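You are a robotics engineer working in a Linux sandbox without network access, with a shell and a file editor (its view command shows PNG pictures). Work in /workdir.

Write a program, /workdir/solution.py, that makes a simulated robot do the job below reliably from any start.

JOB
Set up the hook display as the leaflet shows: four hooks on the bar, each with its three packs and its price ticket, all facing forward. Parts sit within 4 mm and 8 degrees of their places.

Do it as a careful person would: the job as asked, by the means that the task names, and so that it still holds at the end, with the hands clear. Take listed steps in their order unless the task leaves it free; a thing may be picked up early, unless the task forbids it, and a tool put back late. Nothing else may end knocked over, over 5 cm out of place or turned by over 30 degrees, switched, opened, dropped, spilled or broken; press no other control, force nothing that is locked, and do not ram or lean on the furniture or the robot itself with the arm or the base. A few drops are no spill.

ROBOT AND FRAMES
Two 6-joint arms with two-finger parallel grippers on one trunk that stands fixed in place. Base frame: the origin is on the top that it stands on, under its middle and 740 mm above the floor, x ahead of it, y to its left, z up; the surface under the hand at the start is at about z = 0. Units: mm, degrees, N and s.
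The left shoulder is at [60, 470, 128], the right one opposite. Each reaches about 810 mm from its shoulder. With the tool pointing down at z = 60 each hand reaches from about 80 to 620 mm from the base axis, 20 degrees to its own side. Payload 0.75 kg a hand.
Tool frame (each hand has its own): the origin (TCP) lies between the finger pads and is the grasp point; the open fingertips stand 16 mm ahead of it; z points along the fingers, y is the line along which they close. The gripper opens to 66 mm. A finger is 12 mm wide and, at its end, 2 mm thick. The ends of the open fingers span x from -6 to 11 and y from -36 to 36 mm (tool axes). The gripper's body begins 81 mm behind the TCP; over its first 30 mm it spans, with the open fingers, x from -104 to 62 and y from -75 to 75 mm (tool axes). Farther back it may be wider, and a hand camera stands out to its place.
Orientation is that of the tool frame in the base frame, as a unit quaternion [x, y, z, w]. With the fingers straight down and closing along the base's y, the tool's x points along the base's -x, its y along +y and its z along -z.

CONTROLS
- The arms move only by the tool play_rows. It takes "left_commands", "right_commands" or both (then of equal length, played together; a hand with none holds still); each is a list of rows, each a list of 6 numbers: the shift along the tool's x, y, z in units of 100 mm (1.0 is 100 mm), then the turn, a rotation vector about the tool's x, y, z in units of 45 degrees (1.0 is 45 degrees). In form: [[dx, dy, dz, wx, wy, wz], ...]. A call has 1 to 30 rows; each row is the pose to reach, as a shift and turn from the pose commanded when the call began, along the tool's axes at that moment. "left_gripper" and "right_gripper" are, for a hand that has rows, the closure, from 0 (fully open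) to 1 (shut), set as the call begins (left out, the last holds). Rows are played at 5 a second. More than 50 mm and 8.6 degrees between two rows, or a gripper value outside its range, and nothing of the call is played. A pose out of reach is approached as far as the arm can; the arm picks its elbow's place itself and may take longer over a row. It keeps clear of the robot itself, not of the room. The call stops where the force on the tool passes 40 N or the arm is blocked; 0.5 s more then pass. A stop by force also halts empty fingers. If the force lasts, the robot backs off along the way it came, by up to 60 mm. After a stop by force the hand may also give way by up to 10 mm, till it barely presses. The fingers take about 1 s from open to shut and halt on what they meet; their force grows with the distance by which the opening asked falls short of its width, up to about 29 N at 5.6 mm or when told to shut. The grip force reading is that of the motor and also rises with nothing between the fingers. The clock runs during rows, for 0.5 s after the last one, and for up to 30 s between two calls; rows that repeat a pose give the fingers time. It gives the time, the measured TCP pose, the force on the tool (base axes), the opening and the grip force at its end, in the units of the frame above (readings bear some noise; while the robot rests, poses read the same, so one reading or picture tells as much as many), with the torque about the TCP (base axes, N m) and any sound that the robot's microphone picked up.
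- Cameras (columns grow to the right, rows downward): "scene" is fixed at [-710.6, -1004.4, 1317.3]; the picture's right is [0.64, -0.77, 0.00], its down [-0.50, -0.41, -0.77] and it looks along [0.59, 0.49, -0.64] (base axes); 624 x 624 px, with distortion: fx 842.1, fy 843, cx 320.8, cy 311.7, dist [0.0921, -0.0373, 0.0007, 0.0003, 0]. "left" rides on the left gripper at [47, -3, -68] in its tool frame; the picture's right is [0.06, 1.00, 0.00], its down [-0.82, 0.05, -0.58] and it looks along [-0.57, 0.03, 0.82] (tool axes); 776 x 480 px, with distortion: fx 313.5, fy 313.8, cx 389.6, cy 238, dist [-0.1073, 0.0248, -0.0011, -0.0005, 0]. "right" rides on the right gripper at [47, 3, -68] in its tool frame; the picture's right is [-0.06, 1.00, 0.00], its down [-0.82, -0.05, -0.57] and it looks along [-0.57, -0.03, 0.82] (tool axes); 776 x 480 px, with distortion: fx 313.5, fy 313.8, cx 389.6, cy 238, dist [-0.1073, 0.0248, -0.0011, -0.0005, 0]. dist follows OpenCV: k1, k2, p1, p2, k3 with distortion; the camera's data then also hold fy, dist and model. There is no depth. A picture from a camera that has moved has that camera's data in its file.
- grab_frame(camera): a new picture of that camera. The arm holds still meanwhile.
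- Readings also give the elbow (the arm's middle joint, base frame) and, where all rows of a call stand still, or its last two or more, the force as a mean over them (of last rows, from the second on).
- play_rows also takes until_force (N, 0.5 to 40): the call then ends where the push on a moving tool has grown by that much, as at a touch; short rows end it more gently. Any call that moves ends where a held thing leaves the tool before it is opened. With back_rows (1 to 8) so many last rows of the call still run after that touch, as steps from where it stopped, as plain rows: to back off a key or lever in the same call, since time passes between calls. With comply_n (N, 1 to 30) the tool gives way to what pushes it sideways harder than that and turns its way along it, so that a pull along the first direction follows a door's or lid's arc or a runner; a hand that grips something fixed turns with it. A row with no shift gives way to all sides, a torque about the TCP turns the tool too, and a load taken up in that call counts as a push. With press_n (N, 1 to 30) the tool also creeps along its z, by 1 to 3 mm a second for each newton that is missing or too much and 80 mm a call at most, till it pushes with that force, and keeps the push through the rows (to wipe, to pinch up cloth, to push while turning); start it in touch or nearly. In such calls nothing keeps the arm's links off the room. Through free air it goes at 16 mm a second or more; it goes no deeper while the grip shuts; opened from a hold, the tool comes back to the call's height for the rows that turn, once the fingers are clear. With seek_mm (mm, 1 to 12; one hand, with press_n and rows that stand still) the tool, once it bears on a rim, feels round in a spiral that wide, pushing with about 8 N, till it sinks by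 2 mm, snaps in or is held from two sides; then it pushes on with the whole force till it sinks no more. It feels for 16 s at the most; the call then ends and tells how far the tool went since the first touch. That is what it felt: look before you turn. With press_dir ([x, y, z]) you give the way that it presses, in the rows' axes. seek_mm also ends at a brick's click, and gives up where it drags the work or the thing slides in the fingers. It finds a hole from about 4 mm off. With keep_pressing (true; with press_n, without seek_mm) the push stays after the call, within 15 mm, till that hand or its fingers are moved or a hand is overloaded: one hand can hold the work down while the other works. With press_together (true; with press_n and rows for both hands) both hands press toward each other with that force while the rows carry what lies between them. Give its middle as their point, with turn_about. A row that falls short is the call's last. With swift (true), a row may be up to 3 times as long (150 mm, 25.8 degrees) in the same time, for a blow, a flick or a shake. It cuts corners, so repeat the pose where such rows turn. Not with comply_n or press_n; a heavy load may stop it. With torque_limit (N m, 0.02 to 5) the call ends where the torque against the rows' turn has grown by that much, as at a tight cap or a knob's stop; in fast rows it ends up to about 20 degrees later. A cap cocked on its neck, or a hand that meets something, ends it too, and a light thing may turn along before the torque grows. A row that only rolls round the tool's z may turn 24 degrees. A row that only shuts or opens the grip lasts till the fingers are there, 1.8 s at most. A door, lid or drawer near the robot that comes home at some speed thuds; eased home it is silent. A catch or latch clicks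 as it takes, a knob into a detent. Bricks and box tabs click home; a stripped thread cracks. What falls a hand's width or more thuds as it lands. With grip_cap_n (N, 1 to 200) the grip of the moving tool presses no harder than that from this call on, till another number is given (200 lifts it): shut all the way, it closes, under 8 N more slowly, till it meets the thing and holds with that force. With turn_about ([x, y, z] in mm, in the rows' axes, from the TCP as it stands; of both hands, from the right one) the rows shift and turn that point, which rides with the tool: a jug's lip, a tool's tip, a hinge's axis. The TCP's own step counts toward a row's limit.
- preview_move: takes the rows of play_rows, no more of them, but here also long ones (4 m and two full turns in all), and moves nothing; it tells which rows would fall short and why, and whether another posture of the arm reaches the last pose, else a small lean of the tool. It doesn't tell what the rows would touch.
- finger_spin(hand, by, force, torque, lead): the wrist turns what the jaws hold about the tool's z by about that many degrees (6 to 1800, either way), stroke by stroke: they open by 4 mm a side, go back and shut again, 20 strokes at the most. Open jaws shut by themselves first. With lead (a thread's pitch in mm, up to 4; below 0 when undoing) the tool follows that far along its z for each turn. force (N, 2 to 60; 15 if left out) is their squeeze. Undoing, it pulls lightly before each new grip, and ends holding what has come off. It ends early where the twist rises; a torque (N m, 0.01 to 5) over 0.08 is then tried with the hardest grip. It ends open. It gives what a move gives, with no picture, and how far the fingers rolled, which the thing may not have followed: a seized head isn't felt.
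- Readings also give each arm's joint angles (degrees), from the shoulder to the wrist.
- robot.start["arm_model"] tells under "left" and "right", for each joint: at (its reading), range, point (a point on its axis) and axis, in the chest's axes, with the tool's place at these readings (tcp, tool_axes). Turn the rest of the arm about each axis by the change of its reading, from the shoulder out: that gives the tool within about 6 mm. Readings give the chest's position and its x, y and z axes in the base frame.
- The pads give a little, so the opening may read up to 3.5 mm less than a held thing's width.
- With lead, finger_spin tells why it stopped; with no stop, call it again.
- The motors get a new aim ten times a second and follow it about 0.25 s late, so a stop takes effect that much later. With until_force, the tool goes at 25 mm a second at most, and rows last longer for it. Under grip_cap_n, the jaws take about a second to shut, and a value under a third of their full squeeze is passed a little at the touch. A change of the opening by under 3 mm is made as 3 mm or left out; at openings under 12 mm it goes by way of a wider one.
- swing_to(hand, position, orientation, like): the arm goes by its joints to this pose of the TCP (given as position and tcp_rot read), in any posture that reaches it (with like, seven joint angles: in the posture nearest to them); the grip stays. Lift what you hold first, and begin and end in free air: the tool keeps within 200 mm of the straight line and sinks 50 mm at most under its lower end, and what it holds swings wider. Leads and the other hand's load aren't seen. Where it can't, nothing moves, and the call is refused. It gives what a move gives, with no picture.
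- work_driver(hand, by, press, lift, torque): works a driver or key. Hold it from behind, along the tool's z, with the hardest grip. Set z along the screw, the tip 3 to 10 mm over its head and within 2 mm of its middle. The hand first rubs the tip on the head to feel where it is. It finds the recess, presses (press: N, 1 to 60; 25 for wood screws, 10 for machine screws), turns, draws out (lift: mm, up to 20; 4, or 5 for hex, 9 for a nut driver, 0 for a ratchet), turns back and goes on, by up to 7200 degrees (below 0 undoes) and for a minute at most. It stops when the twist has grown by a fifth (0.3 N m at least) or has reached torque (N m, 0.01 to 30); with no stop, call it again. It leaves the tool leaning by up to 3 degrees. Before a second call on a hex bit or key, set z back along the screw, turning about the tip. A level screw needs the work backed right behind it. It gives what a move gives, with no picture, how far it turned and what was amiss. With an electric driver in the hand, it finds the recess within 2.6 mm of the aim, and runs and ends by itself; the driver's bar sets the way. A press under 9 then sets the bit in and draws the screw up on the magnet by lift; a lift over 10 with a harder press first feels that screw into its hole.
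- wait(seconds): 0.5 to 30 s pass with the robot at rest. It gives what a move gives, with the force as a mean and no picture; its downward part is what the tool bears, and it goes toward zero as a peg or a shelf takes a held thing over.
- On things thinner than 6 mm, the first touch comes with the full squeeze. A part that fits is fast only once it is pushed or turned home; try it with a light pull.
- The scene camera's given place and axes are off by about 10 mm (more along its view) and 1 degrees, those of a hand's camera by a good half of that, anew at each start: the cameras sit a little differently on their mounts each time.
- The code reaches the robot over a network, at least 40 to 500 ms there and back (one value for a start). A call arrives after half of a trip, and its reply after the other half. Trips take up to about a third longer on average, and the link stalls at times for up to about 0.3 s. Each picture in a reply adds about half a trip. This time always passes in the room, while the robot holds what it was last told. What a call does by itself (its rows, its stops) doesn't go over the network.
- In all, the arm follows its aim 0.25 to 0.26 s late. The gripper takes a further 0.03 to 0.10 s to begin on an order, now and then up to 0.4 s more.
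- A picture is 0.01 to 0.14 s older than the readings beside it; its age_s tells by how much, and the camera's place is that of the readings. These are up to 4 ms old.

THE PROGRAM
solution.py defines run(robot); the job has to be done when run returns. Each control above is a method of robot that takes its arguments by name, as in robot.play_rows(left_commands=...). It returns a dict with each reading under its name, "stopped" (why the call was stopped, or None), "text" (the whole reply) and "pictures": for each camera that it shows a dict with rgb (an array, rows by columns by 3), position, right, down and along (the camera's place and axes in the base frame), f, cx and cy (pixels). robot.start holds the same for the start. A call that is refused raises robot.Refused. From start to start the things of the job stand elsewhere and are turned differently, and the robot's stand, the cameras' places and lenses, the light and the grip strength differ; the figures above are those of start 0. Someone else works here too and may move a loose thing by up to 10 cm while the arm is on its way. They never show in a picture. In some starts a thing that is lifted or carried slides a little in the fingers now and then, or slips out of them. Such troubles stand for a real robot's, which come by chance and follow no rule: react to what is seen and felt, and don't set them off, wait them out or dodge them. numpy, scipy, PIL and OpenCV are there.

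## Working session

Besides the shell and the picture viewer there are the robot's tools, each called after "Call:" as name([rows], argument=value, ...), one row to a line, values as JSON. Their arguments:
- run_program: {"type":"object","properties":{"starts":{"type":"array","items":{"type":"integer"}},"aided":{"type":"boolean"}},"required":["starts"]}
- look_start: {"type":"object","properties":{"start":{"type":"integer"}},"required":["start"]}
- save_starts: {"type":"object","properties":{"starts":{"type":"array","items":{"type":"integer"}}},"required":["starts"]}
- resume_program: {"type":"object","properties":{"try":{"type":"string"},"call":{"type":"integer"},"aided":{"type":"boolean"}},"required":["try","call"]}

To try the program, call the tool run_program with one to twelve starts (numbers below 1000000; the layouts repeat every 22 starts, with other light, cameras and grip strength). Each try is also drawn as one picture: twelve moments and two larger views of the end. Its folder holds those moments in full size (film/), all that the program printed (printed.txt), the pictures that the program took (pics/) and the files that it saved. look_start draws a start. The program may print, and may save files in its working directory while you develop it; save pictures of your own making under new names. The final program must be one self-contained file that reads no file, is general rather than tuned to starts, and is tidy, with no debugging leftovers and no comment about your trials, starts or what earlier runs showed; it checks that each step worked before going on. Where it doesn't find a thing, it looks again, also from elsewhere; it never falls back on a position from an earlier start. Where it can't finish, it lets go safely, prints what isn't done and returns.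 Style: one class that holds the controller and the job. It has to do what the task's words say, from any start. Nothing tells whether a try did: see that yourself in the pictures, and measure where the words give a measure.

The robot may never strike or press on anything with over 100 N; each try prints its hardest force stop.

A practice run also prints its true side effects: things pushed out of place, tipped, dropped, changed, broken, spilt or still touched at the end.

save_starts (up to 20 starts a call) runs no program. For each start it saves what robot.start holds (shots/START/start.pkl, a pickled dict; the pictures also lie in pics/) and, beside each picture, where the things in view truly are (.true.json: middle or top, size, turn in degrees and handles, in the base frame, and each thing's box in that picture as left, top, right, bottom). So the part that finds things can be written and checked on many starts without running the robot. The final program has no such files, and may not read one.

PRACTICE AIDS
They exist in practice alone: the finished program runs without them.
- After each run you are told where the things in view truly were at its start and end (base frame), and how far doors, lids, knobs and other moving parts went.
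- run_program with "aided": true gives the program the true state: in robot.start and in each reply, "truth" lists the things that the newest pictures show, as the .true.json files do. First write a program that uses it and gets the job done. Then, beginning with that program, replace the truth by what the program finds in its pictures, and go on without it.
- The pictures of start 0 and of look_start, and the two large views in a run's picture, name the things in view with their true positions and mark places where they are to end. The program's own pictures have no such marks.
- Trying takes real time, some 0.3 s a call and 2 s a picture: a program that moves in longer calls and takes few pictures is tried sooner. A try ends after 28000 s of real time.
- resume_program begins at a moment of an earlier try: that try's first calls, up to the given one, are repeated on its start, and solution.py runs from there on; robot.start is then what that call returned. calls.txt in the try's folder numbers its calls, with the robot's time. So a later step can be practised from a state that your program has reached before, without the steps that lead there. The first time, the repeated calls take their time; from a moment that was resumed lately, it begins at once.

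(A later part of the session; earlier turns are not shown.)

```bash
cd /workdir && wc -l src/*.py dev/*.py && cat src/a_geometry.py src/b_arm.py
```

```text
   269 src/a_geometry.py
   177 src/b_arm.py
   253 src/b_things.py
   374 src/c_vision.py
   335 src/d_bench.py
   134 src/e_plan.py
   563 src/f_job.py
    33 dev/an1.py
    41 dev/an2.py
    11 dev/an3.py
    15 dev/an4.py
    22 dev/an5.py
    63 dev/cal.py
     4 dev/cmp.py
    19 dev/col.py
   116 dev/devjob.py
    42 dev/dry.py
    47 dev/fing.py
    13 dev/hand.py
    17 dev/hand2.py
    22 dev/hookfit.py
    41 dev/lib.py
     9 dev/mont.py
    24 dev/off1.py
    14 dev/plot.py
    27 dev/rect.py
    51 dev/replay.py
    16 dev/see.py
    51 dev/shapes.py
    34 dev/st.py
    16 dev/st2.py
    39 dev/st3.py
     3 dev/sub.py
    22 dev/tick.py
    27 dev/why.py
  2944 total
"""Sets up the hook display: four hooks on the bar, three packs on each, and the price tickets.

Units are mm, degrees and N. A pose is a 4 x 4 matrix. The frame of every part is the one it has
on the finished display: x away from the robot, y to the left, z up.
"""
import collections
import copy
import functools
import itertools
import math

import cv2
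import numpy as np
from scipy.sparse.csgraph import dijkstra
from scipy.spatial.transform import Rotation

X, Y, Z = np.eye(3)
JOINT_AXES = np.array([Z, Y, Y, Z, Y, Z])


# ---------------------------------------------------------------------------------------- poses

def unit(v):
    return v / (np.linalg.norm(v, axis=-1, keepdims=True) + 1e-12)


def turn(vector):
    """Rotation matrix of a rotation vector in degrees."""
    return cv2.Rodrigues(np.radians(np.asarray(vector, float)))[0]


def turn_of(matrix):
    """Rotation vector of a rotation matrix, in degrees."""
    return Rotation.from_matrix(matrix[:3, :3]).as_rotvec(degrees=True)


def pose(place=(0, 0, 0), rotation=None):
    out = np.eye(4)
    out[:3, 3] = place
    if rotation is not None:
        out[:3, :3] = rotation
    return out


def inverse(p):
    return pose(-p[:3, :3].T @ p[:3, 3], p[:3, :3].T)


def apply(p, points):
    return np.asarray(points, float) @ p[:3, :3].T + p[:3, 3]


def shifted(p, by):
    return pose(p[:3, 3] + by, p[:3, :3])


def nudged(p, step, pivot):
    """The pose shifted by step[:3] and turned by step[3:] about a pivot, all in outer axes."""
    rotation = turn(step[3:])
    return pose(rotation @ (p[:3, 3] - pivot) + pivot + step[:3], rotation @ p[:3, :3])


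def difference(a, b, point=(0, 0, 0)):
    """Shift of a point that rides on the pose, and turn, that lead from b to a."""
    return np.r_[apply(a, point) - apply(b, point), turn_of(a[:3, :3] @ b[:3, :3].T)]


def between(a, b, share):
    step = difference(b, a) * share
    return nudged(a, step, a[:3, 3])


def stepped(poses, spacing):
    """Poses along the straight lines through some poses, no farther apart than the spacing."""
    out = [poses[0]]
    for a, b in zip(poses, poses[1:]):
        count = int(np.linalg.norm(difference(b, a) * [1, 1, 1, 3, 3, 3]) / spacing) + 1
        out += [between(a, b, (k + 1) / count) for k in range(count)]
    return out


def angle(u, v):
    return np.degrees(np.arccos(np.clip(np.dot(unit(u), unit(v)), -1, 1)))


def wrap(degrees):
    return (degrees + 180) % 360 - 180


def bearing(v):
    return np.degrees(np.arctan2(v[1], v[0]))


def pointing(heading, tilt=0.0):
    """Tool axes with the camera looking toward a heading and the fingers leaning that way."""
    return turn(Z * heading) @ turn(Y * -tilt) @ np.diag([-1.0, 1.0, -1.0])


# --------------------------------------------------------------------------------------- shapes

class Solid:
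    """A convex solid between two polygons whose corners match."""

    def __init__(self, lower, upper, rounded=False):
        lower, upper = np.array(lower, float), np.array(upper, float)
        n = len(lower)
        self.corners = np.vstack([lower, upper])
        self.faces = [lower, upper] + [self.corners[[i, (i + 1) % n, (i + 1) % n + n, i + n]]
                                       for i in range(n)]
        planes = []
        for face in self.faces:
            normal = unit(np.cross(face, np.roll(face, -1, 0)).sum(0))
            normal *= np.sign(normal @ (face.mean(0) - self.corners.mean(0)))
            planes.append(np.r_[normal, -(face @ normal).max()])
        self.planes = np.array(planes)
        self.edges = []
        for i in range(n):
            j = (i + 1) % n
            self.edges += [(i, j, 0, 2 + i, False), (i + n, j + n, 1, 2 + i, False),
                           (j, j + n, 2 + i, 2 + j, rounded)]


def prism(outline, axis, low, high):
    """A polygon, given in the two other axes, drawn out along one axis."""
    outline = np.array(outline, float)
    return Solid(np.insert(outline, axis, low, 1), np.insert(outline, axis, high, 1))


def block(x, y, z):
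    return prism([(x[0], y[0]), (x[1], y[0]), (x[1], y[1]), (x[0], y[1])], 2, *z)


def rod(start, end, radius):
    start, end = np.array(start, float), np.array(end, float)
    along = unit(end - start)
    across = unit(np.cross(along, Y if abs(along[1]) < 0.9 else X))
    angles = (np.arange(12) + 0.5) * np.pi / 6
    ring = radius * (np.outer(np.cos(angles), across)
                     + np.outer(np.sin(angles), np.cross(along, across)))
    return Solid(start + ring, end + ring, rounded=True)


class Shape:
    """A union of solids, with points sampled along the edges that a camera can see."""

    def __init__(self, solids, spacing=1.0):
        self.solids, self.spacing = solids, spacing
        self.corners = np.vstack([s.corners for s in solids])
        self.low, self.high = self.corners.min(0), self.corners.max(0)
        self.middle = (self.low + self.high) / 2
        self.radius = np.linalg.norm(self.high - self.middle)
        most = max(len(s.planes) for s in solids)
        self.planes = np.array([np.vstack([s.planes] + [s.planes[:1]] * (most - len(s.planes)))
                                for s in solids], np.float32)
        rows = []
        for solid in solids:
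            for i, j, one, other, rounded in solid.edges:
                a, b = solid.corners[i], solid.corners[j]
                n = int(np.linalg.norm(b - a) / spacing + 0.63)
                if n:
                    fixed = np.r_[unit(b - a), solid.planes[one, :3], solid.planes[other, :3], rounded]
                    rows.append(np.c_[a + np.outer((np.arange(n) + 0.5) / n, b - a),
                                      np.tile(fixed, (n, 1))])
        rows = np.vstack(rows)
        self.points, self.along = rows[:, :3], rows[:, 3:6]
        self.sides, self.rounded = rows[:, 6:12].reshape(-1, 2, 3), rows[:, 12] > 0
        self.rank = np.arange(len(rows)) * 0.6180339887 % 1
        filled = np.zeros(len(rows))
        across = np.cross(self.along, self.sides[:, 0])
        for a in (np.arange(24) + 0.5) * np.pi / 12:
            filled += self.distance(self.points + 0.1 * (np.cos(a) * self.sides[:, 0]
                                                         + np.sin(a) * across)) < 0
        self.real = np.where(self.rounded, filled < 13, (filled != 12) & (filled < 24))
        self.probes = np.vstack([self.corners, self.points[self.real & (self.rank * 4 < spacing)]])

    def skin(self, count):
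        """About so many points spread over the surface, and their normals."""
        triangles = [(face[0], a - face[0], b - face[0], plane[:3]) for solid in self.solids
                     for face, plane in zip(solid.faces, solid.planes) for a, b in zip(face[1:], face[2:])]
        corner, u, v, normals = np.array(triangles).transpose(1, 0, 2)
        areas = np.cumsum(np.linalg.norm(np.cross(u, v), axis=1))
        k = np.searchsorted(areas, (np.arange(count) + 0.5) / count * areas[-1])
        shares = np.outer(np.arange(count), [0.7548777, 0.5698403]) % 1
        shares = np.where(shares.sum(1, keepdims=True) > 1, 1 - shares, shares)
        points = corner[k] + u[k] * shares[:, :1] + v[k] * shares[:, 1:]
        outside = self.distance(points + 0.2 * normals[k]) > 0
        return points[outside], normals[k][outside]

    def distance(self, points):
        """A lower bound of the distance from the shape; below zero inside it."""
        points = np.asarray(points, np.float32)
        return (self.planes[:, :, :3] @ points.T + self.planes[:, :, 3:]).max(1).min(0)

    def hides(self, eye, points, margin):
        """Which points lie behind the shape, grown by a margin, as seen from the eye."""
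        start = (self.planes[:, :, :3] @ eye.astype(np.float32) + self.planes[:, :, 3] - margin)[:, :, None]
        rate = self.planes[:, :, :3] @ (points - eye).astype(np.float32).T
        with np.errstate(divide='ignore', invalid='ignore'):
            at = -start / rate
        enter = np.where(rate < 0, at, 0).max(1)
        leave = np.where(rate >= 0, at, 1).min(1)
        return (np.maximum(enter, 0) < np.minimum(leave, 1)).any(0)


def gap(a, at_a, b, at_b, enough):
    """A lower bound of the distance between two placed shapes, or enough if it is more."""
    relative = inverse(at_b) @ at_a
    for probes, shape in ((apply(relative, a.probes), b), (apply(inverse(relative), b.probes), a)):
        reach = max(enough, 0)
        near = ((probes > shape.low - reach) & (probes < shape.high + reach)).all(1)
        if near.any():
            enough = min(enough, float(shape.distance(probes[near]).min()))
    return enough


def grounded(shape, rotation):
    """The pose of a shape, so turned, that touches the table."""
    return pose(Z * -(shape.corners @ rotation[2]).min(), rotation)


def lowest(placed):
    """The height of the lowest corner of some (shape, pose) pairs."""
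    return min((shape.corners @ at[2, :3]).min() + at[2, 3] for shape, at in placed)


class Body:
    """A shape at a pose. With a spread (mm and degrees, base axes) a fit may move it."""

    def __init__(self, shape, at):
        self.shape, self.pose = shape, at
        self.pivot = shape.middle
        self.anchor, self.spread = at, None

    @property
    def middle(self):
        return apply(self.pose, self.shape.middle)

    def loosen(self, spread, anchor=None):
        self.anchor = self.pose if anchor is None else anchor
        self.spread = np.array(spread, float)
        return self


class Room:
    """The table and some bodies on it, as things to keep clear of."""

    def __init__(self, bodies):
        self.bodies = [(body.shape, body.pose, body) for body in bodies]
        corners = [apply(body.pose, body.shape.corners) for body in bodies]
        self.low = np.reshape([c.min(0) for c in corners], (-1, 3))
        self.high = np.reshape([c.max(0) for c in corners], (-1, 3))

    def gaps(self, placed, enough):
        """Yields (distance, body) for all that is nearer than enough; None stands for the table."""
        for shape, at in placed:
            corners = apply(at, shape.corners)
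            low, high = corners.min(0), corners.max(0)
            if low[2] < enough:
                yield low[2], None
            for k in np.flatnonzero(((low - enough < self.high) & (high + enough > self.low)).all(1)):
                distance = gap(shape, at, *self.bodies[k][:2], enough)
                if distance < enough:
                    yield distance, self.bodies[k][2]

    def clearance(self, placed, enough):
        return min((distance for distance, _ in self.gaps(placed, enough)), default=enough)

    def clear(self, placed, needed):
        return next(self.gaps(placed, needed), None) is None


# ----------------------------------------------------------------------------------------- arms

class Estimate:
    """Unknown numbers that are learnt from linear measurements (a Kalman filter)."""

    def __init__(self, value, spread):
        self.value, self.doubt = np.array(value, float), np.diag(np.square(spread, dtype=float))

    def learn(self, slopes, measured, noise):
        gain = np.linalg.solve(slopes @ self.doubt @ slopes.T + noise, slopes @ self.doubt).T
        self.value = self.value + gain @ (measured - slopes @ self.value)
        self.doubt = self.doubt - gain @ slopes @ self.doubt


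def camera_pose(picture):
    """The pose of a hand's camera, turned so that its picture is upright."""
    axes = np.array([picture['right'], picture['down'], picture['along']]).T * [-1, -1, 1]
    return pose(picture['position'], Rotation.from_matrix(axes).as_matrix())


class Arm:
    """What is known of one arm: kinematics, errors of its readings, friction, camera and load.

    Its joints are waist, shoulder, elbow, forearm roll, wrist pitch and wrist roll.
    """

    def __init__(self, name, start):
        model = start['arm_model'][name]
        chest = np.array(start['chest position'])
        self.name = name
        self.shoulder, elbow, wrist = np.array(model['point'])[[1, 3, 5]] + chest
        self.side = np.sign(self.shoulder[1])
        self.upper, self.fore = np.linalg.norm(elbow - self.shoulder), np.linalg.norm(wrist - elbow)
        self.hand = np.linalg.norm(model['tcp'] + chest - wrist)
        self.note(start)
        crook = self.angles[1] - model['at'][1]
        self.limits = (np.array(model['range'], float)[[0, 1, 3, 4, 5, 6]] + [11, -11]
                       + np.array([0, crook, -crook, 0, 0, 0])[:, None])
        self.limits[2, 0], self.limits[4, 0] = 18, 12
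        self.errors = Estimate(np.zeros(21), [1, 1, 1.5, 3, 3, 3, 0.5, 0.5, 0.5,
                                              3, 3, 3, 0.6, 0.6, 0.6, 7, 7, 3, 0.3, 0.3, 0.3])
        self.residue = np.zeros(6), np.zeros(6)
        self.lag = Estimate(np.r_[np.zeros(6), 0, 1, 0.5, 0.5, 0.2, 0, 0.28, 0.18, 0.4, 0.1, 0.1, 0.27,
                                  0, 0.44, 0, 0.1, 0, 0, np.zeros(6)],
                            np.repeat([0.15, 0.2, 0.08, 0.05, 0], 6))
        self.lose_aim()
        self.stated_mount = inverse(self.read) @ camera_pose(start['pictures'][name])
        self.mount = self.stated_mount
        self.parked = self.joints(pose((260, self.side * 480, 330), pointing(0, 10)))
        self.view = None  # its latest picture
        self.load, self.grip = None, None  # the part that it holds, and how

    def note(self, reply):
        self.read = pose(reply[self.name + '_position'],
                         Rotation.from_quat(reply[self.name + '_tcp_rot']).as_matrix())
        self.width = reply[self.name + '_gripper_width']

    def joints(self, tool):
        """Joint angles with the elbow up and the wrist bent down; out of reach, a straight arm."""
        wrist = tool[:3, 3] - tool[:3, 2] * self.hand - self.shoulder
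        cosine = (wrist @ wrist - self.upper ** 2 - self.fore ** 2) / (2 * self.upper * self.fore)
        bend = math.acos(min(max(cosine, -1), 1))
        waist = math.atan2(wrist[1], wrist[0])
        lean = (math.atan2(math.hypot(wrist[0], wrist[1]), wrist[2])
                - math.atan2(self.fore * math.sin(bend), self.upper + self.fore * math.cos(bend)))
        cw, sw, cp, sp = math.cos(waist), math.sin(waist), math.cos(lean + bend), math.sin(lean + bend)
        local = np.array([[cp * cw, cp * sw, -sp], [-sw, cw, 0], [sp * cw, sp * sw, cp]]) @ tool[:3, :3]
        return np.degrees([waist, lean, bend, math.atan2(local[1, 2], local[0, 2]),
                           math.acos(min(max(local[2, 2], -1), 1)), math.atan2(local[2, 1], -local[2, 0])])

    def frames(self, joints):
        """The pose of each link, at its near end, and that of the tool."""
        frames, at = [], pose(self.shoulder)
        for axis, by, length in zip(JOINT_AXES, joints, (0, self.upper, self.fore, 0, self.hand, 0)):
            frames.append(at @ pose(rotation=turn(axis * by)))
            at = shifted(frames[-1], frames[-1][:3, 2] * length)
        return np.array(frames)

    def slack(self, joints):
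        """Degrees to the nearest end of a joint's range."""
        return min((joints - self.limits[:, 0]).min(), (self.limits[:, 1] - joints).min())

    def levers(self, joints):
        """How the tool moves for a degree of each joint, and a measure of each joint's load."""
        frames = self.frames(joints)
        points, axes = frames[:, :3, 3], np.einsum('kij,kj->ki', frames[:, :3, :3], JOINT_AXES)
        masses = np.array([(points[1] + points[2]) / 2, (points[2] + points[4]) / 2, (points[4] + points[5]) / 2])
        carried = np.array([[1, 1, 1], [1, 1, 1], [0, 1, 1], [0, 0, 1], [0, 0, 1], [0, 0, 0]])
        moments = np.cross(carried @ masses - carried.sum(1)[:, None] * points, -Z)
        return (np.vstack([np.radians(np.cross(axes, points[5] - points)).T, axes.T]),
                (moments * axes).sum(1) / [800, 800, 400, 100, 100, 100])

    def error_slopes(self, read):
        """How joint offsets, sag, and offsets of tool and base would move the tool."""
        levers, loads = self.levers(self.joints(read))
        swing = np.vstack([np.radians(np.cross(np.eye(3), read[:3, 3] - self.shoulder)).T, np.eye(3)])
        return np.hstack([levers, (levers * loads)[:, [1, 2, 4]], np.kron(np.eye(2), read[:3, :3]),
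                          np.eye(6)[:, :3], swing])

    def error(self, read):
        joints, rest = self.residue
        fading = np.exp(-np.sum((self.joints(read) - joints) ** 2) / (2 * 35 ** 2))
        return self.error_slopes(read) @ self.errors.value + rest * fading

    def truly(self, read):
        return nudged(read, self.error(read), read[:3, 3])

    def reading_for(self, tool):
        read = tool
        for _ in range(3):
            read = nudged(tool, -self.error(read), tool[:3, 3])
        return read

    @property
    def tool(self):
        return self.truly(self.read)

    @property
    def angles(self):
        return self.joints(self.read)

    def calibrate(self, tool, doubt):
        """Learns from the tool's true pose, as a picture showed it."""
        slopes, measured = self.error_slopes(self.read), difference(tool, self.read)
        self.errors.learn(slopes, measured, 4 * doubt + np.diag([0.8] * 3 + [0.15] * 3) ** 2)
        self.residue = self.angles, measured - slopes @ self.errors.value

    def lag_slopes(self, joints, ways):
        """Terms of the angle between each joint and its command after a move these ways: offset,
        sag, friction, friction under load, and the error of the commanded pose as tracked here."""
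        levers, loads = self.levers(joints)
        away = self.frames(joints)[5, :3, 3] - self.aim_pivot
        swing = np.vstack([np.radians(np.cross(np.eye(3), away)).T, np.eye(3)])
        return np.hstack([np.diag(term) for term in (np.ones(6), loads, -ways, -ways * abs(loads))]
                         + [np.linalg.lstsq(levers, np.c_[np.eye(6)[:, :3], swing], rcond=0.02)[0]])

    def command(self, joints, ways):
        """The pose to command so that the joints, in spite of sag and friction, get there."""
        return self.frames(joints - self.lag_slopes(joints, ways) @ self.lag.value)[5]

    def learn_lag(self, ways):
        joints, moved = self.angles, ways != 0
        slopes, lag = self.lag_slopes(joints, ways), joints - self.joints(self.aim)
        surprise = lag - slopes @ self.lag.value
        self.lag.doubt[:6, :6] += np.eye(6) * 0.02 ** 2
        self.lag.learn(slopes, lag, np.diag(np.where(moved, 0.18, 0.8) ** 2 * (1 + (surprise / 0.6) ** 2)))
        self.aim = nudged(self.aim, self.lag.value[-6:], self.aim_pivot)
        self.lag.value[-6:] = 0

    def lose_aim(self):
        """Guesses the commanded pose anew, as at the start or after a call was cut short."""
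        self.aim_pivot = self.read[:3, 3]
        self.lag.doubt[-6:], self.lag.doubt[:, -6:] = 0, 0
        self.lag.doubt[-6:, -6:] = np.diag([4, 4, 5, 0.7, 0.7, 0.5]) ** 2
        self.aim = self.command(self.angles, np.zeros(6))

    def reach(self, tool, slack=-1.0):
        """The joint readings that bring the tool truly to a pose, or None."""
        joints = self.joints(self.reading_for(tool))
        return joints if self.slack(joints) >= slack else None

    def links(self, joints, width):
        """The shapes of fingers, hand, forearm and upper arm, with their poses."""
        frames = self.frames(joints)
        tool = self.truly(frames[5])
        return ([(shape, tool @ at) for shape, at in fingers(width)]
                + [(HAND, tool), (FOREARM, frames[2]), (UPPER_ARM, frames[1])])

    def laden(self, joints):
        """The same with the fingers as they are now, and with the load."""
        links = self.links(joints, self.width)
        return links + ([(self.load.shape, links[2][1] @ inverse(self.grip.tool))] if self.load else [])

    def bodies(self):
        return [Body(*link) for link in self.laden(self.angles)]
```

```bash
cd /workdir && cat src/b_things.py
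```

```text
# --------------------------------------------------------------------------------------- things

COLOURS = ('green', 'blue', 'red', 'yellow')  # from left to right on the leaflet
NOTCHES = (135, 45, -45, -135)  # along the bar, from its middle
PACK_SIZES = {'green': (50, 104), 'blue': (46, 124), 'red': (44, 134), 'yellow': (48, 114)}
HUES = {'green': (83, 23, 0.33), 'blue': (214, 15, 0.23), 'red': (4, 16, 0.33), 'yellow': (44, 10, 0.55)}
PACK_PLACES = (17, 45, 73)  # of each pack's middle, in front of its hook's plate
HALF_TURN = pose(rotation=turn(Z * 180))
BAR_TOP = 205.0
FIRM = 2  # grips that cost less than this are good enough to fit a part
HEADROOM = 150.0  # no loose thing is as tall as this
HANG = 21.3  # from the middle of the prong down to the carton that hangs on it
PLATE = 8.2  # from the middle of a hook's head to its front
PRONG = np.array([(-PLATE, 0, -17.2), (-96.7, 0, -14.3), (-108.3, 0, -9.6)])  # root, bend and tip


def on_prong(ahead):
    """The middle of the prong, so far in front of the plate."""
    return PRONG[0] + unit(PRONG[1] - PRONG[0]) * ahead


def stand_shape():
    """Origin: on the table under the middle of the bar."""
    top = BAR_TOP
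    solids = [prism([(-5, 173), (5, 173), (5, top - 3), (2.5, top), (-2.5, top), (-5, top - 3)], 1, -190.5, 190.5),
              block((13, 18), (-190.5, 190.5), (2.5, 182.4))]
    for s in (1, -1):
        solids += [block((-9.7, 20), (s * 190.5, s * 205.5), (2.5, 208.1)),
                   block((-135.5, 35.4), (s * 183, s * 213.6), (0, 2.5))]
        solids += [prism([(y + s * 16.9, top), (y + s * 24, top), (y + s * 21.5, top + 4.9),
                          (y + s * 19.4, top + 4.9)], 0, -5, 5) for y in NOTCHES]
    return Shape(solids, 1.0)


def rail_shape():
    solids = [block((-5, 5), (-120.5, 120.5), (43, 71.8))]
    for s in (1, -1):
        solids += [block((-7.7, 7.7), (s * 120.5, s * 129.6), (2.5, 78)),
                   block((-30.3, 30.3), (s * 112.8, s * 137.1), (0, 2.5))]
    return Shape(solids, 1.5)


def leaflet_shape():
    """Origin: the middle of its lower edge. Only its front is used to find it."""
    shape = Shape([prism([(0, 2), (190, 0), (152, 264)], 1, -215, 215)], 1.5)
    shape.real &= shape.points @ (264, 0, -152) < 1
    return shape


def hook_shape():
    """Origin: the middle of the seat that rests on the bar."""
    wide = (-15, 15)
    return Shape([block((-PLATE, -5.5), wide, (-30, 0)),
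                  prism([(5.5, 0), (PLATE, 0), (PLATE, -16.2), (7.3, -16.2), (5.5, -13.7)], 1, *wide),
                  block((-PLATE, -2), wide, (0, 16)), block((2, PLATE), wide, (0, 16)),
                  block((-2, 2), (10.7, 15), (0, 16)), block((-2, 2), (-15, -10.7), (0, 16)),
                  block((-2, 2), (-10.7, 10.7), (0, 2)),
                  rod(PRONG[0], PRONG[1] - X / 2, 2.5), rod(PRONG[1], PRONG[2], 2.5)], 0.7)


def pack_shape(width, height):
    """Origin: the middle of the carton's top, where the tab with the hole stands."""
    solids = [block((-13, 13), (-width / 2, width / 2), (32.3 - height, 0)), block((-1, 1), (-8, 8), (0, 6))]
    for s in (1, -1):
        solids += [block((-1, 1), (s * 8, s * (width / 2 - 2)), (0, 32.3)),
                   prism([(0, 25), (s * 8, 17), (s * 8, 32.3), (0, 32.3)], 0, -1, 1)]
    return Shape(solids, 0.8)


def ticket_shape():
    """Origin: the middle of the card's lower edge, where the stem begins."""
    return Shape([block((-1.5, 1.5), (-31, 31), (0, 33)), block((-1.5, 1.5), (-10, 10), (-13, 0))], 0.7)


def finger_shape(side):
    """One finger in tool axes, with its pad at y = 0."""
    rings = np.array([[(-2.5, 0, 16), (7.5, 0, 16), (7.5, 1.5, 16), (-2.5, 1.5, 16)],
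                      [(-14.8, 3.4, -18.5), (14.1, 3.8, -18.5), (14.4, 16.9, -18.5), (-14.8, 16.9, -18.5)],
                      [(-28, 6, -54), (28, 5, -54), (28, 26, -54), (-28, 26, -54)],
                      [(-24, 6, -81), (24, 5, -81), (24, 28, -81), (-24, 28, -81)]]) * [1, side, 1]
    shape = Shape([Solid(a, b) for a, b in zip(rings, rings[1:])], 0.5)
    shape.real &= shape.points[:, 2] > -17
    return shape


def fingers(width):
    return [(FINGERS[side], pose(Y * side * width / 2)) for side in (1, -1)]


STAND, HOOK = stand_shape(), hook_shape()
FIXTURES = {  # each with the place, from the stand, near which it is looked for, and how widely
    'rail': (rail_shape(), (50, 385, 0), 6), 'rack': (Shape([block((-50, 50), (-85, 85), (0, 15.7))], 1), (5, -365, 0), 6),
    'leaflet': (leaflet_shape(), (85, -410, 0), 18)}
RACK_SOCKETS = [(x, y, 17) for x in (-28, 28) for y in (-48, 48)]
TABLE = np.array([(-500, -650), (300, 650)])  # its corners, from the stand
DISPLAY = Shape([block((-112, 10), (-162, 162), (60, 225))], 4)  # the space that hooks and packs will fill
WALL = Shape([block((300, 340), (-900, 900), (0, 700))], 50)
MAST = Shape([rod((-10, 0, 0), (-10, 0, 95), 58), rod((0, 0, 80), (-170, 0, 640), 42)], 6)
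SOCKET = Shape([rod((0, 0, 0), (0, 0, 14), 112), rod((0, 0, 0), (0, 0, 170), 74),
                block((-190, 0), (-70, 70), (0, 60))], 6)
FINGERS = {side: finger_shape(side) for side in (1, -1)}
YOKE = Shape([block((-26, 26), (-77, 77), (-108, -80))], 4)
HAND = Shape(YOKE.solids + [block((-38, 38), (-30, 30), (-115, -81)), block((36, 66), (-15, 15), (-96, -63)),
                            block((-107, -36), (-26, 26), (-146, -96)), rod((0, 0, -108), (0, 0, -235), 46)], 4)
FOREARM = Shape([rod((0, 0, -20), (0, 0, 300), 44)], 8)
UPPER_ARM = Shape([rod((0, 0, 140), (0, 0, 320), 42)], 8)


class Grip:
    """A way to hold a part: the tool's pose in the part's frame, and the width between the pads."""

    def __init__(self, centre, depth, approach, closing, width, cost):
        axes = np.array([np.cross(closing, approach), closing, approach]).T
        self.tool = pose(centre + approach * depth - axes @ (2.5, 0, 16), axes)
        self.width, self.cost = width, cost
        self.opening = min(width + 22, 66)
        self.least = max(width - 4.5, 0.3 * width)  # below this reading the fingers are empty


def fan(centre, depth, closing, width, cost, angles, straight=-Z):
    """Grips that close along one axis and come from several directions, the camera either side."""
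    return [Grip(np.array(centre, float), depth, turn(closing * -a) @ straight, closing * side, width,
                 cost + 0.2 * (side < 0) + min(abs(a - 10), 90) / 60)
            for a in angles for side in (1, -1)]


class Kind:
    """A kind of part: its looks, the ways it rests (upright first) and the ways to hold it."""

    def __init__(self, name, colour, shape, rests, grips, squeeze):
        self.name, self.colour, self.shape, self.squeeze = name, colour, shape, squeeze
        self.rests = np.array([grounded(shape, turn(Y * pitch) @ turn(X * roll)) for roll, pitch in rests])
        self.skin, self.normals = shape.skin(500)
        self.printed = np.zeros(len(self.skin), bool)
        real = np.flatnonzero(shape.real)
        self.sample = real[np.argsort(shape.rank[real])[:300 if colour is None else 130]]
        room = Room([Body(shape, pose(Z * 1000))])
        self.grips = [grip for grip in grips if room.clear(
            [(part, pose(Z * 1000) @ grip.tool @ at) for part, at in fingers(grip.opening) + [(HAND, np.eye(4))]], 4)]

    def __str__(self):
        return ' '.join(filter(None, (self.colour, self.name)))


def hook_kind():
    around = range(-180, 180, 15)
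    grips = (fan((0, 0, 12), 5.5, Y, 30, 0, range(-20, 56, 5)) + fan((0, 0, 5), 3, Y, 30, 0.5, around)
             + fan((0, 0, 6), 5, X, 2 * PLATE, 1, around))
    for a in range(0, 360, 30):
        grips += fan(on_prong(30), 6, turn(X * a) @ Y, 5.2, 2.5, (-30, 0, 30), turn(X * a) @ -Z)
    return Kind('hook', None, HOOK, [(0, -8.7), (90, 0), (-90, 0), (0, 0), (180, -13), (0, 48)], grips, 200)


def pack_kind(colour):
    width, height = PACK_SIZES[colour]
    around = range(-120, 121, 15)
    grips = (fan((0, 0, -6), 8, Y, width, 0.3, range(-40, 41, 5)) + fan((0, 0, -16), 6, Y, width, 0, around)
             + fan((0, 0, -14), 8, X, 26, 1, around))
    for side in (1, -1):
        grips += fan((0, side * (width / 2 - 9), 26), 7, X, 2, 3, range(-60, 61, 15))
        grips += fan((0, side * (width / 2 - 10), -16), 6, X, 26, 1.2, [side * a for a in range(45, 121, 15)])
    kind = Kind('pack', colour, pack_shape(width, height), [(0, 0), (0, 90), (90, 0)], grips, 12)
    kind.printed = (abs(kind.normals[:, 0]) > 0.9) & (kind.skin[:, 2] < 0)
    return kind


def ticket_kind(colour):
    grips = [grip for y in (0, -17, 17) for grip in fan((0, y, 22), 8, X, 3, abs(y) / 40, range(-60, 61, 10))]
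    kind = Kind('ticket', colour, ticket_shape(), [(0, 90)], grips, 200)
    kind.printed = (abs(kind.normals[:, 0]) > 0.9) & (kind.skin[:, 2] > 0)
    return kind


HOOKS = hook_kind()
PACKS = {colour: pack_kind(colour) for colour in COLOURS}
TICKETS = {colour: ticket_kind(colour) for colour in COLOURS}
COUNTS = {HOOKS: 4, **{kind: 3 for kind in PACKS.values()}, **{kind: 1 for kind in TICKETS.values()}}


class Part(Body):
    """A hook, pack or ticket."""

    def __init__(self, kind, at):
        super().__init__(kind.shape, at)
        self.kind = kind
        self.slot = None  # its place on the display, once it is there
        self.front = 0.0  # evidence that the printed front is where its pose says
        self.nearest = np.inf  # distance of the picture that its pose comes from
        self.seen = -1  # number of the last picture that showed it
        self.doubt_left = 1.0  # falls as pictures bear it out
        self.reachable = False  # known to stay within reach while the display fills
        self.looks, self.moves, self.failures = 0, 0, 0

    def surroundings(self):
        """Some points just off its surface."""
        return apply(self.pose, (self.kind.skin + 2 * self.kind.normals)[::len(self.kind.skin) // 12])

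    @property
    def placed(self):
        return self.slot is not None and self.slot.kind is self.kind

    @property
    def trusted(self):
        return self.doubt_left < 0.25 or self.looks > 4

    @property
    def unsure(self):
        return not self.trusted or self.kind.colour is not None and self.front < 0.6 and self.looks < 4


class Slot:
    """A place on the display. Those of packs and tickets belong to that of a hook."""

    def __init__(self, kind, place, name, hook=None):
        self.kind, self.name, self.hook = kind, name, hook
        self.place = np.array(place, float)  # for a hook on the table, else on the hook
        self.part = None
        self.failures = 0

    @property
    def filled(self):
        return self.part is not None and self.part.placed

    @property
    def nominal(self):
        return pose(self.place + (self.hook.place if self.hook else 0))

    def way(self):
        """The poses that a part passes on its way in."""
        if self.hook is None:
            return [pose(self.place + step) for step in ((-24, 0, 25), (-0.5, 0, 22), (0, 0, 0))]
        hook = self.hook.part.pose if self.hook.part else self.hook.nominal
        if self.kind.name == 'ticket':
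            return [hook @ pose(self.place + Z * rise) for rise in (28, 15, 0)]
        tip, bend, end = apply(hook, [PRONG[2], PRONG[1], self.place + Z * HANG])
        return [pose(point - Z * below) for point, below in
                ((tip - 20 * X, 13), (tip, 13), (bend, 14), (end, 15), (end, HANG - 0.5))]

    def error(self):
        """Distance and angle of its part from where it belongs."""
        off = difference(self.part.pose, self.nominal, self.kind.shape.middle)
        return np.linalg.norm(off[:3]), np.linalg.norm(off[3:])


def display_slots(origin):
    """All places in the leaflet's steps: hooks, three rounds of packs, tickets."""
    hooks = [Slot(HOOKS, origin + (0, y, BAR_TOP), f'hook {k + 1}') for k, y in enumerate(NOTCHES)]
    steps = [[Slot(PACKS[colour], on_prong(ahead) - Z * HANG, f'{colour} pack {k + 1}', hook)
              for colour, hook in zip(COLOURS, hooks)] for k, ahead in enumerate(PACK_PLACES)]
    tickets = [Slot(TICKETS[colour], (0, 0, 16), f'{colour} ticket', hook) for colour, hook in zip(COLOURS, hooks)]
    return [hooks] + steps + [tickets]
```

```bash
cd /workdir && cat src/e_plan.py
```

```text
# ------------------------------------------------------------------------------------- planning

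class Station:
    """A place where a part is taken up or put down, with the part's poses on the way there."""

    def __init__(self, shape, way, bodies, slot=None, cost=0):
        self.shape, self.way, self.bodies, self.slot, self.cost = shape, way, bodies, slot, cost
        self.strain, self.access = functools.cache(self.strain), functools.cache(self.access)

    def rooms(self):
        """The surroundings without the part and with it."""
        return Room(self.bodies), Room(self.bodies + [Body(self.shape, self.way[-1])])

    def strain(self, arm, grip):
        """A quick measure of how near the arm would come to its limits."""
        slack = min(arm.slack(arm.joints(at @ grip.tool)) for at in (self.way[0], self.way[-1]))
        return max(1 - slack / 14, 0) if slack > -6 else np.inf

    def access(self, arm, grip, needed=2.0):
        """What the lack of room costs, and the tool's pose from which the open hand comes in."""
        tool = self.way[-1] @ grip.tool
        held = self.sweep(arm, [at @ grip.tool for at in self.way[::-1]], grip.width, self.rooms[0], needed)
        if held >= 0:
            for back in (-tool[:3, 2], unit(Z - tool[:3, 2]), Z):
                outside = shifted(tool, back * 48)
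                empty = self.sweep(arm, [tool, outside], grip.opening, self.rooms[1], needed)
                if empty >= 0:
                    return 2 * (1 - min(held, empty)) ** 2, outside
        return np.inf, None

    def way_in(self, arm, grip):
        """That pose, or None; once the move is under way, less room will do."""
        return next((outside for needed in (2.0, -1.0)
                     if (outside := self.access(arm, grip, needed)[1]) is not None), None)

    @staticmethod
    def sweep(arm, tools, width, room, needed):
        """The room that the arm has along some poses: 1 is ample, below 0 too little."""
        least, before = 11.0, None
        for tool in stepped(tools, 17):
            joints = arm.reach(tool, needed)
            if joints is None or before is not None and abs(joints - before).max() > 20:
                return -1
            least, before = room.clearance(arm.links(joints, width), least), joints
            if least < needed:
                return -1
        return (least - needed) / (11 - needed)


Move = collections.namedtuple('Move', 'cost arm part grip stations')  # the first station is its goal


def feasible(moves, most=None):
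    """Yields the moves that can be made, with their full cost, roughly from the cheapest on."""
    bounds = [move.cost + sum(s.strain(move.arm, move.grip) for s in move.stations) for move in moves]
    for k in np.argsort(bounds)[:most]:
        move, cost = moves[k], bounds[k]
        for station in move.stations:
            if cost < np.inf:
                cost += station.access(move.arm, move.grip)[0]
        if cost < np.inf:
            yield move._replace(cost=cost)


def cheapest(moves, among=8):
    return min(itertools.islice(feasible(moves), among), key=lambda move: move.cost, default=None)


def travel_length(a, b):
    """About how far the hand goes between two sets of joint angles."""
    return np.linalg.norm((a - b) * [9, 9, 7, 4, 5, 4], axis=-1)


def detours(arm, start, goal, dice):
    """Joint angles by way of which a route may lead."""
    nodes = []
    for end in (start, goal):
        tool = arm.frames(end)[5]
        inward = unit((arm.shoulder - tool[:3, 3]) * [1, 1, 0])
        steps = [Z * up + back for up in (50, 110, 170) for back in (0, 70 * inward)]
        steps += [-70 * X, -70 * X + 90 * Z, -80 * tool[:3, 2]]
        nodes += [arm.joints(shifted(tool, step)) for step in steps]
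        nodes += [end - [0, back, 0, 0, 0, 0] for back in (12, 30)]
    for share in dice.uniform(size=30):
        nodes.append(np.clip(start + (goal - start) * share + dice.normal(size=6) * [18, 12, 16, 20, 18, 25]
                             - [0, 18, 0, 0, 0, 0], *arm.limits.T))
    return [joints for joints in nodes if arm.slack(joints) >= 0]


def route(arm, goal, room, dice):
    """Joint angles that lead to a goal clear of everything, and above the loose things if that can
    be; None if there are none."""
    def height(placed):
        return min(lowest(placed[:3] + placed[5:]), HEADROOM)

    def passable(i, j):
        count = int(lengths[i, j] / (1.5 * margin)) + 1
        for share in sorted(np.arange(1, count + 1) / count, key=lambda s: s * 7.3 % 1):
            joints = nodes[i] + (nodes[j] - nodes[i]) * share
            placed = arm.laden(joints)
            needed = min(margin, *(at_ends - 1.5 + 0.1 * travel_length(joints, nodes[:2])))
            if height(placed) < min(heights[i], heights[j]) - 12 or not room.clear(placed, needed):
                return False
        return True

    for margin in (20, 12, 12, 6, 6):
        nodes = np.array([arm.angles, goal] + detours(arm, arm.angles, goal, dice))
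        placings = [arm.laden(joints) for joints in nodes]
        at_ends = np.array([room.clearance(placed, 30) for placed in placings[:2]])
        keep = [k for k, placed in enumerate(placings) if k < 2 or room.clear(placed, margin)]
        nodes, heights = nodes[keep], np.array([height(placings[k]) for k in keep])
        places = np.array([placings[k][2][1][:2, 3] for k in keep])
        low = np.minimum((HEADROOM - heights) / 40, 2)
        lengths = travel_length(nodes[:, None], nodes[None])
        costs = lengths + 90 + 1.5 * (low[:, None] + low) * np.linalg.norm(places[:, None] - places, axis=2)
        checked = set()
        for _ in range(60):
            previous = dijkstra(costs, indices=1, return_predecessors=True)[1]
            if previous[0] < 0:
                break
            path = [0]
            while path[-1] != 1:
                path.append(previous[path[-1]])
            for i, j in zip(path, path[1:]):
                if (i, j) not in checked and not passable(i, j):
                    costs[i, j] = costs[j, i] = np.inf
                    break
                checked.add((i, j))
            else:
                return nodes[path[1:]]
    return None
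```

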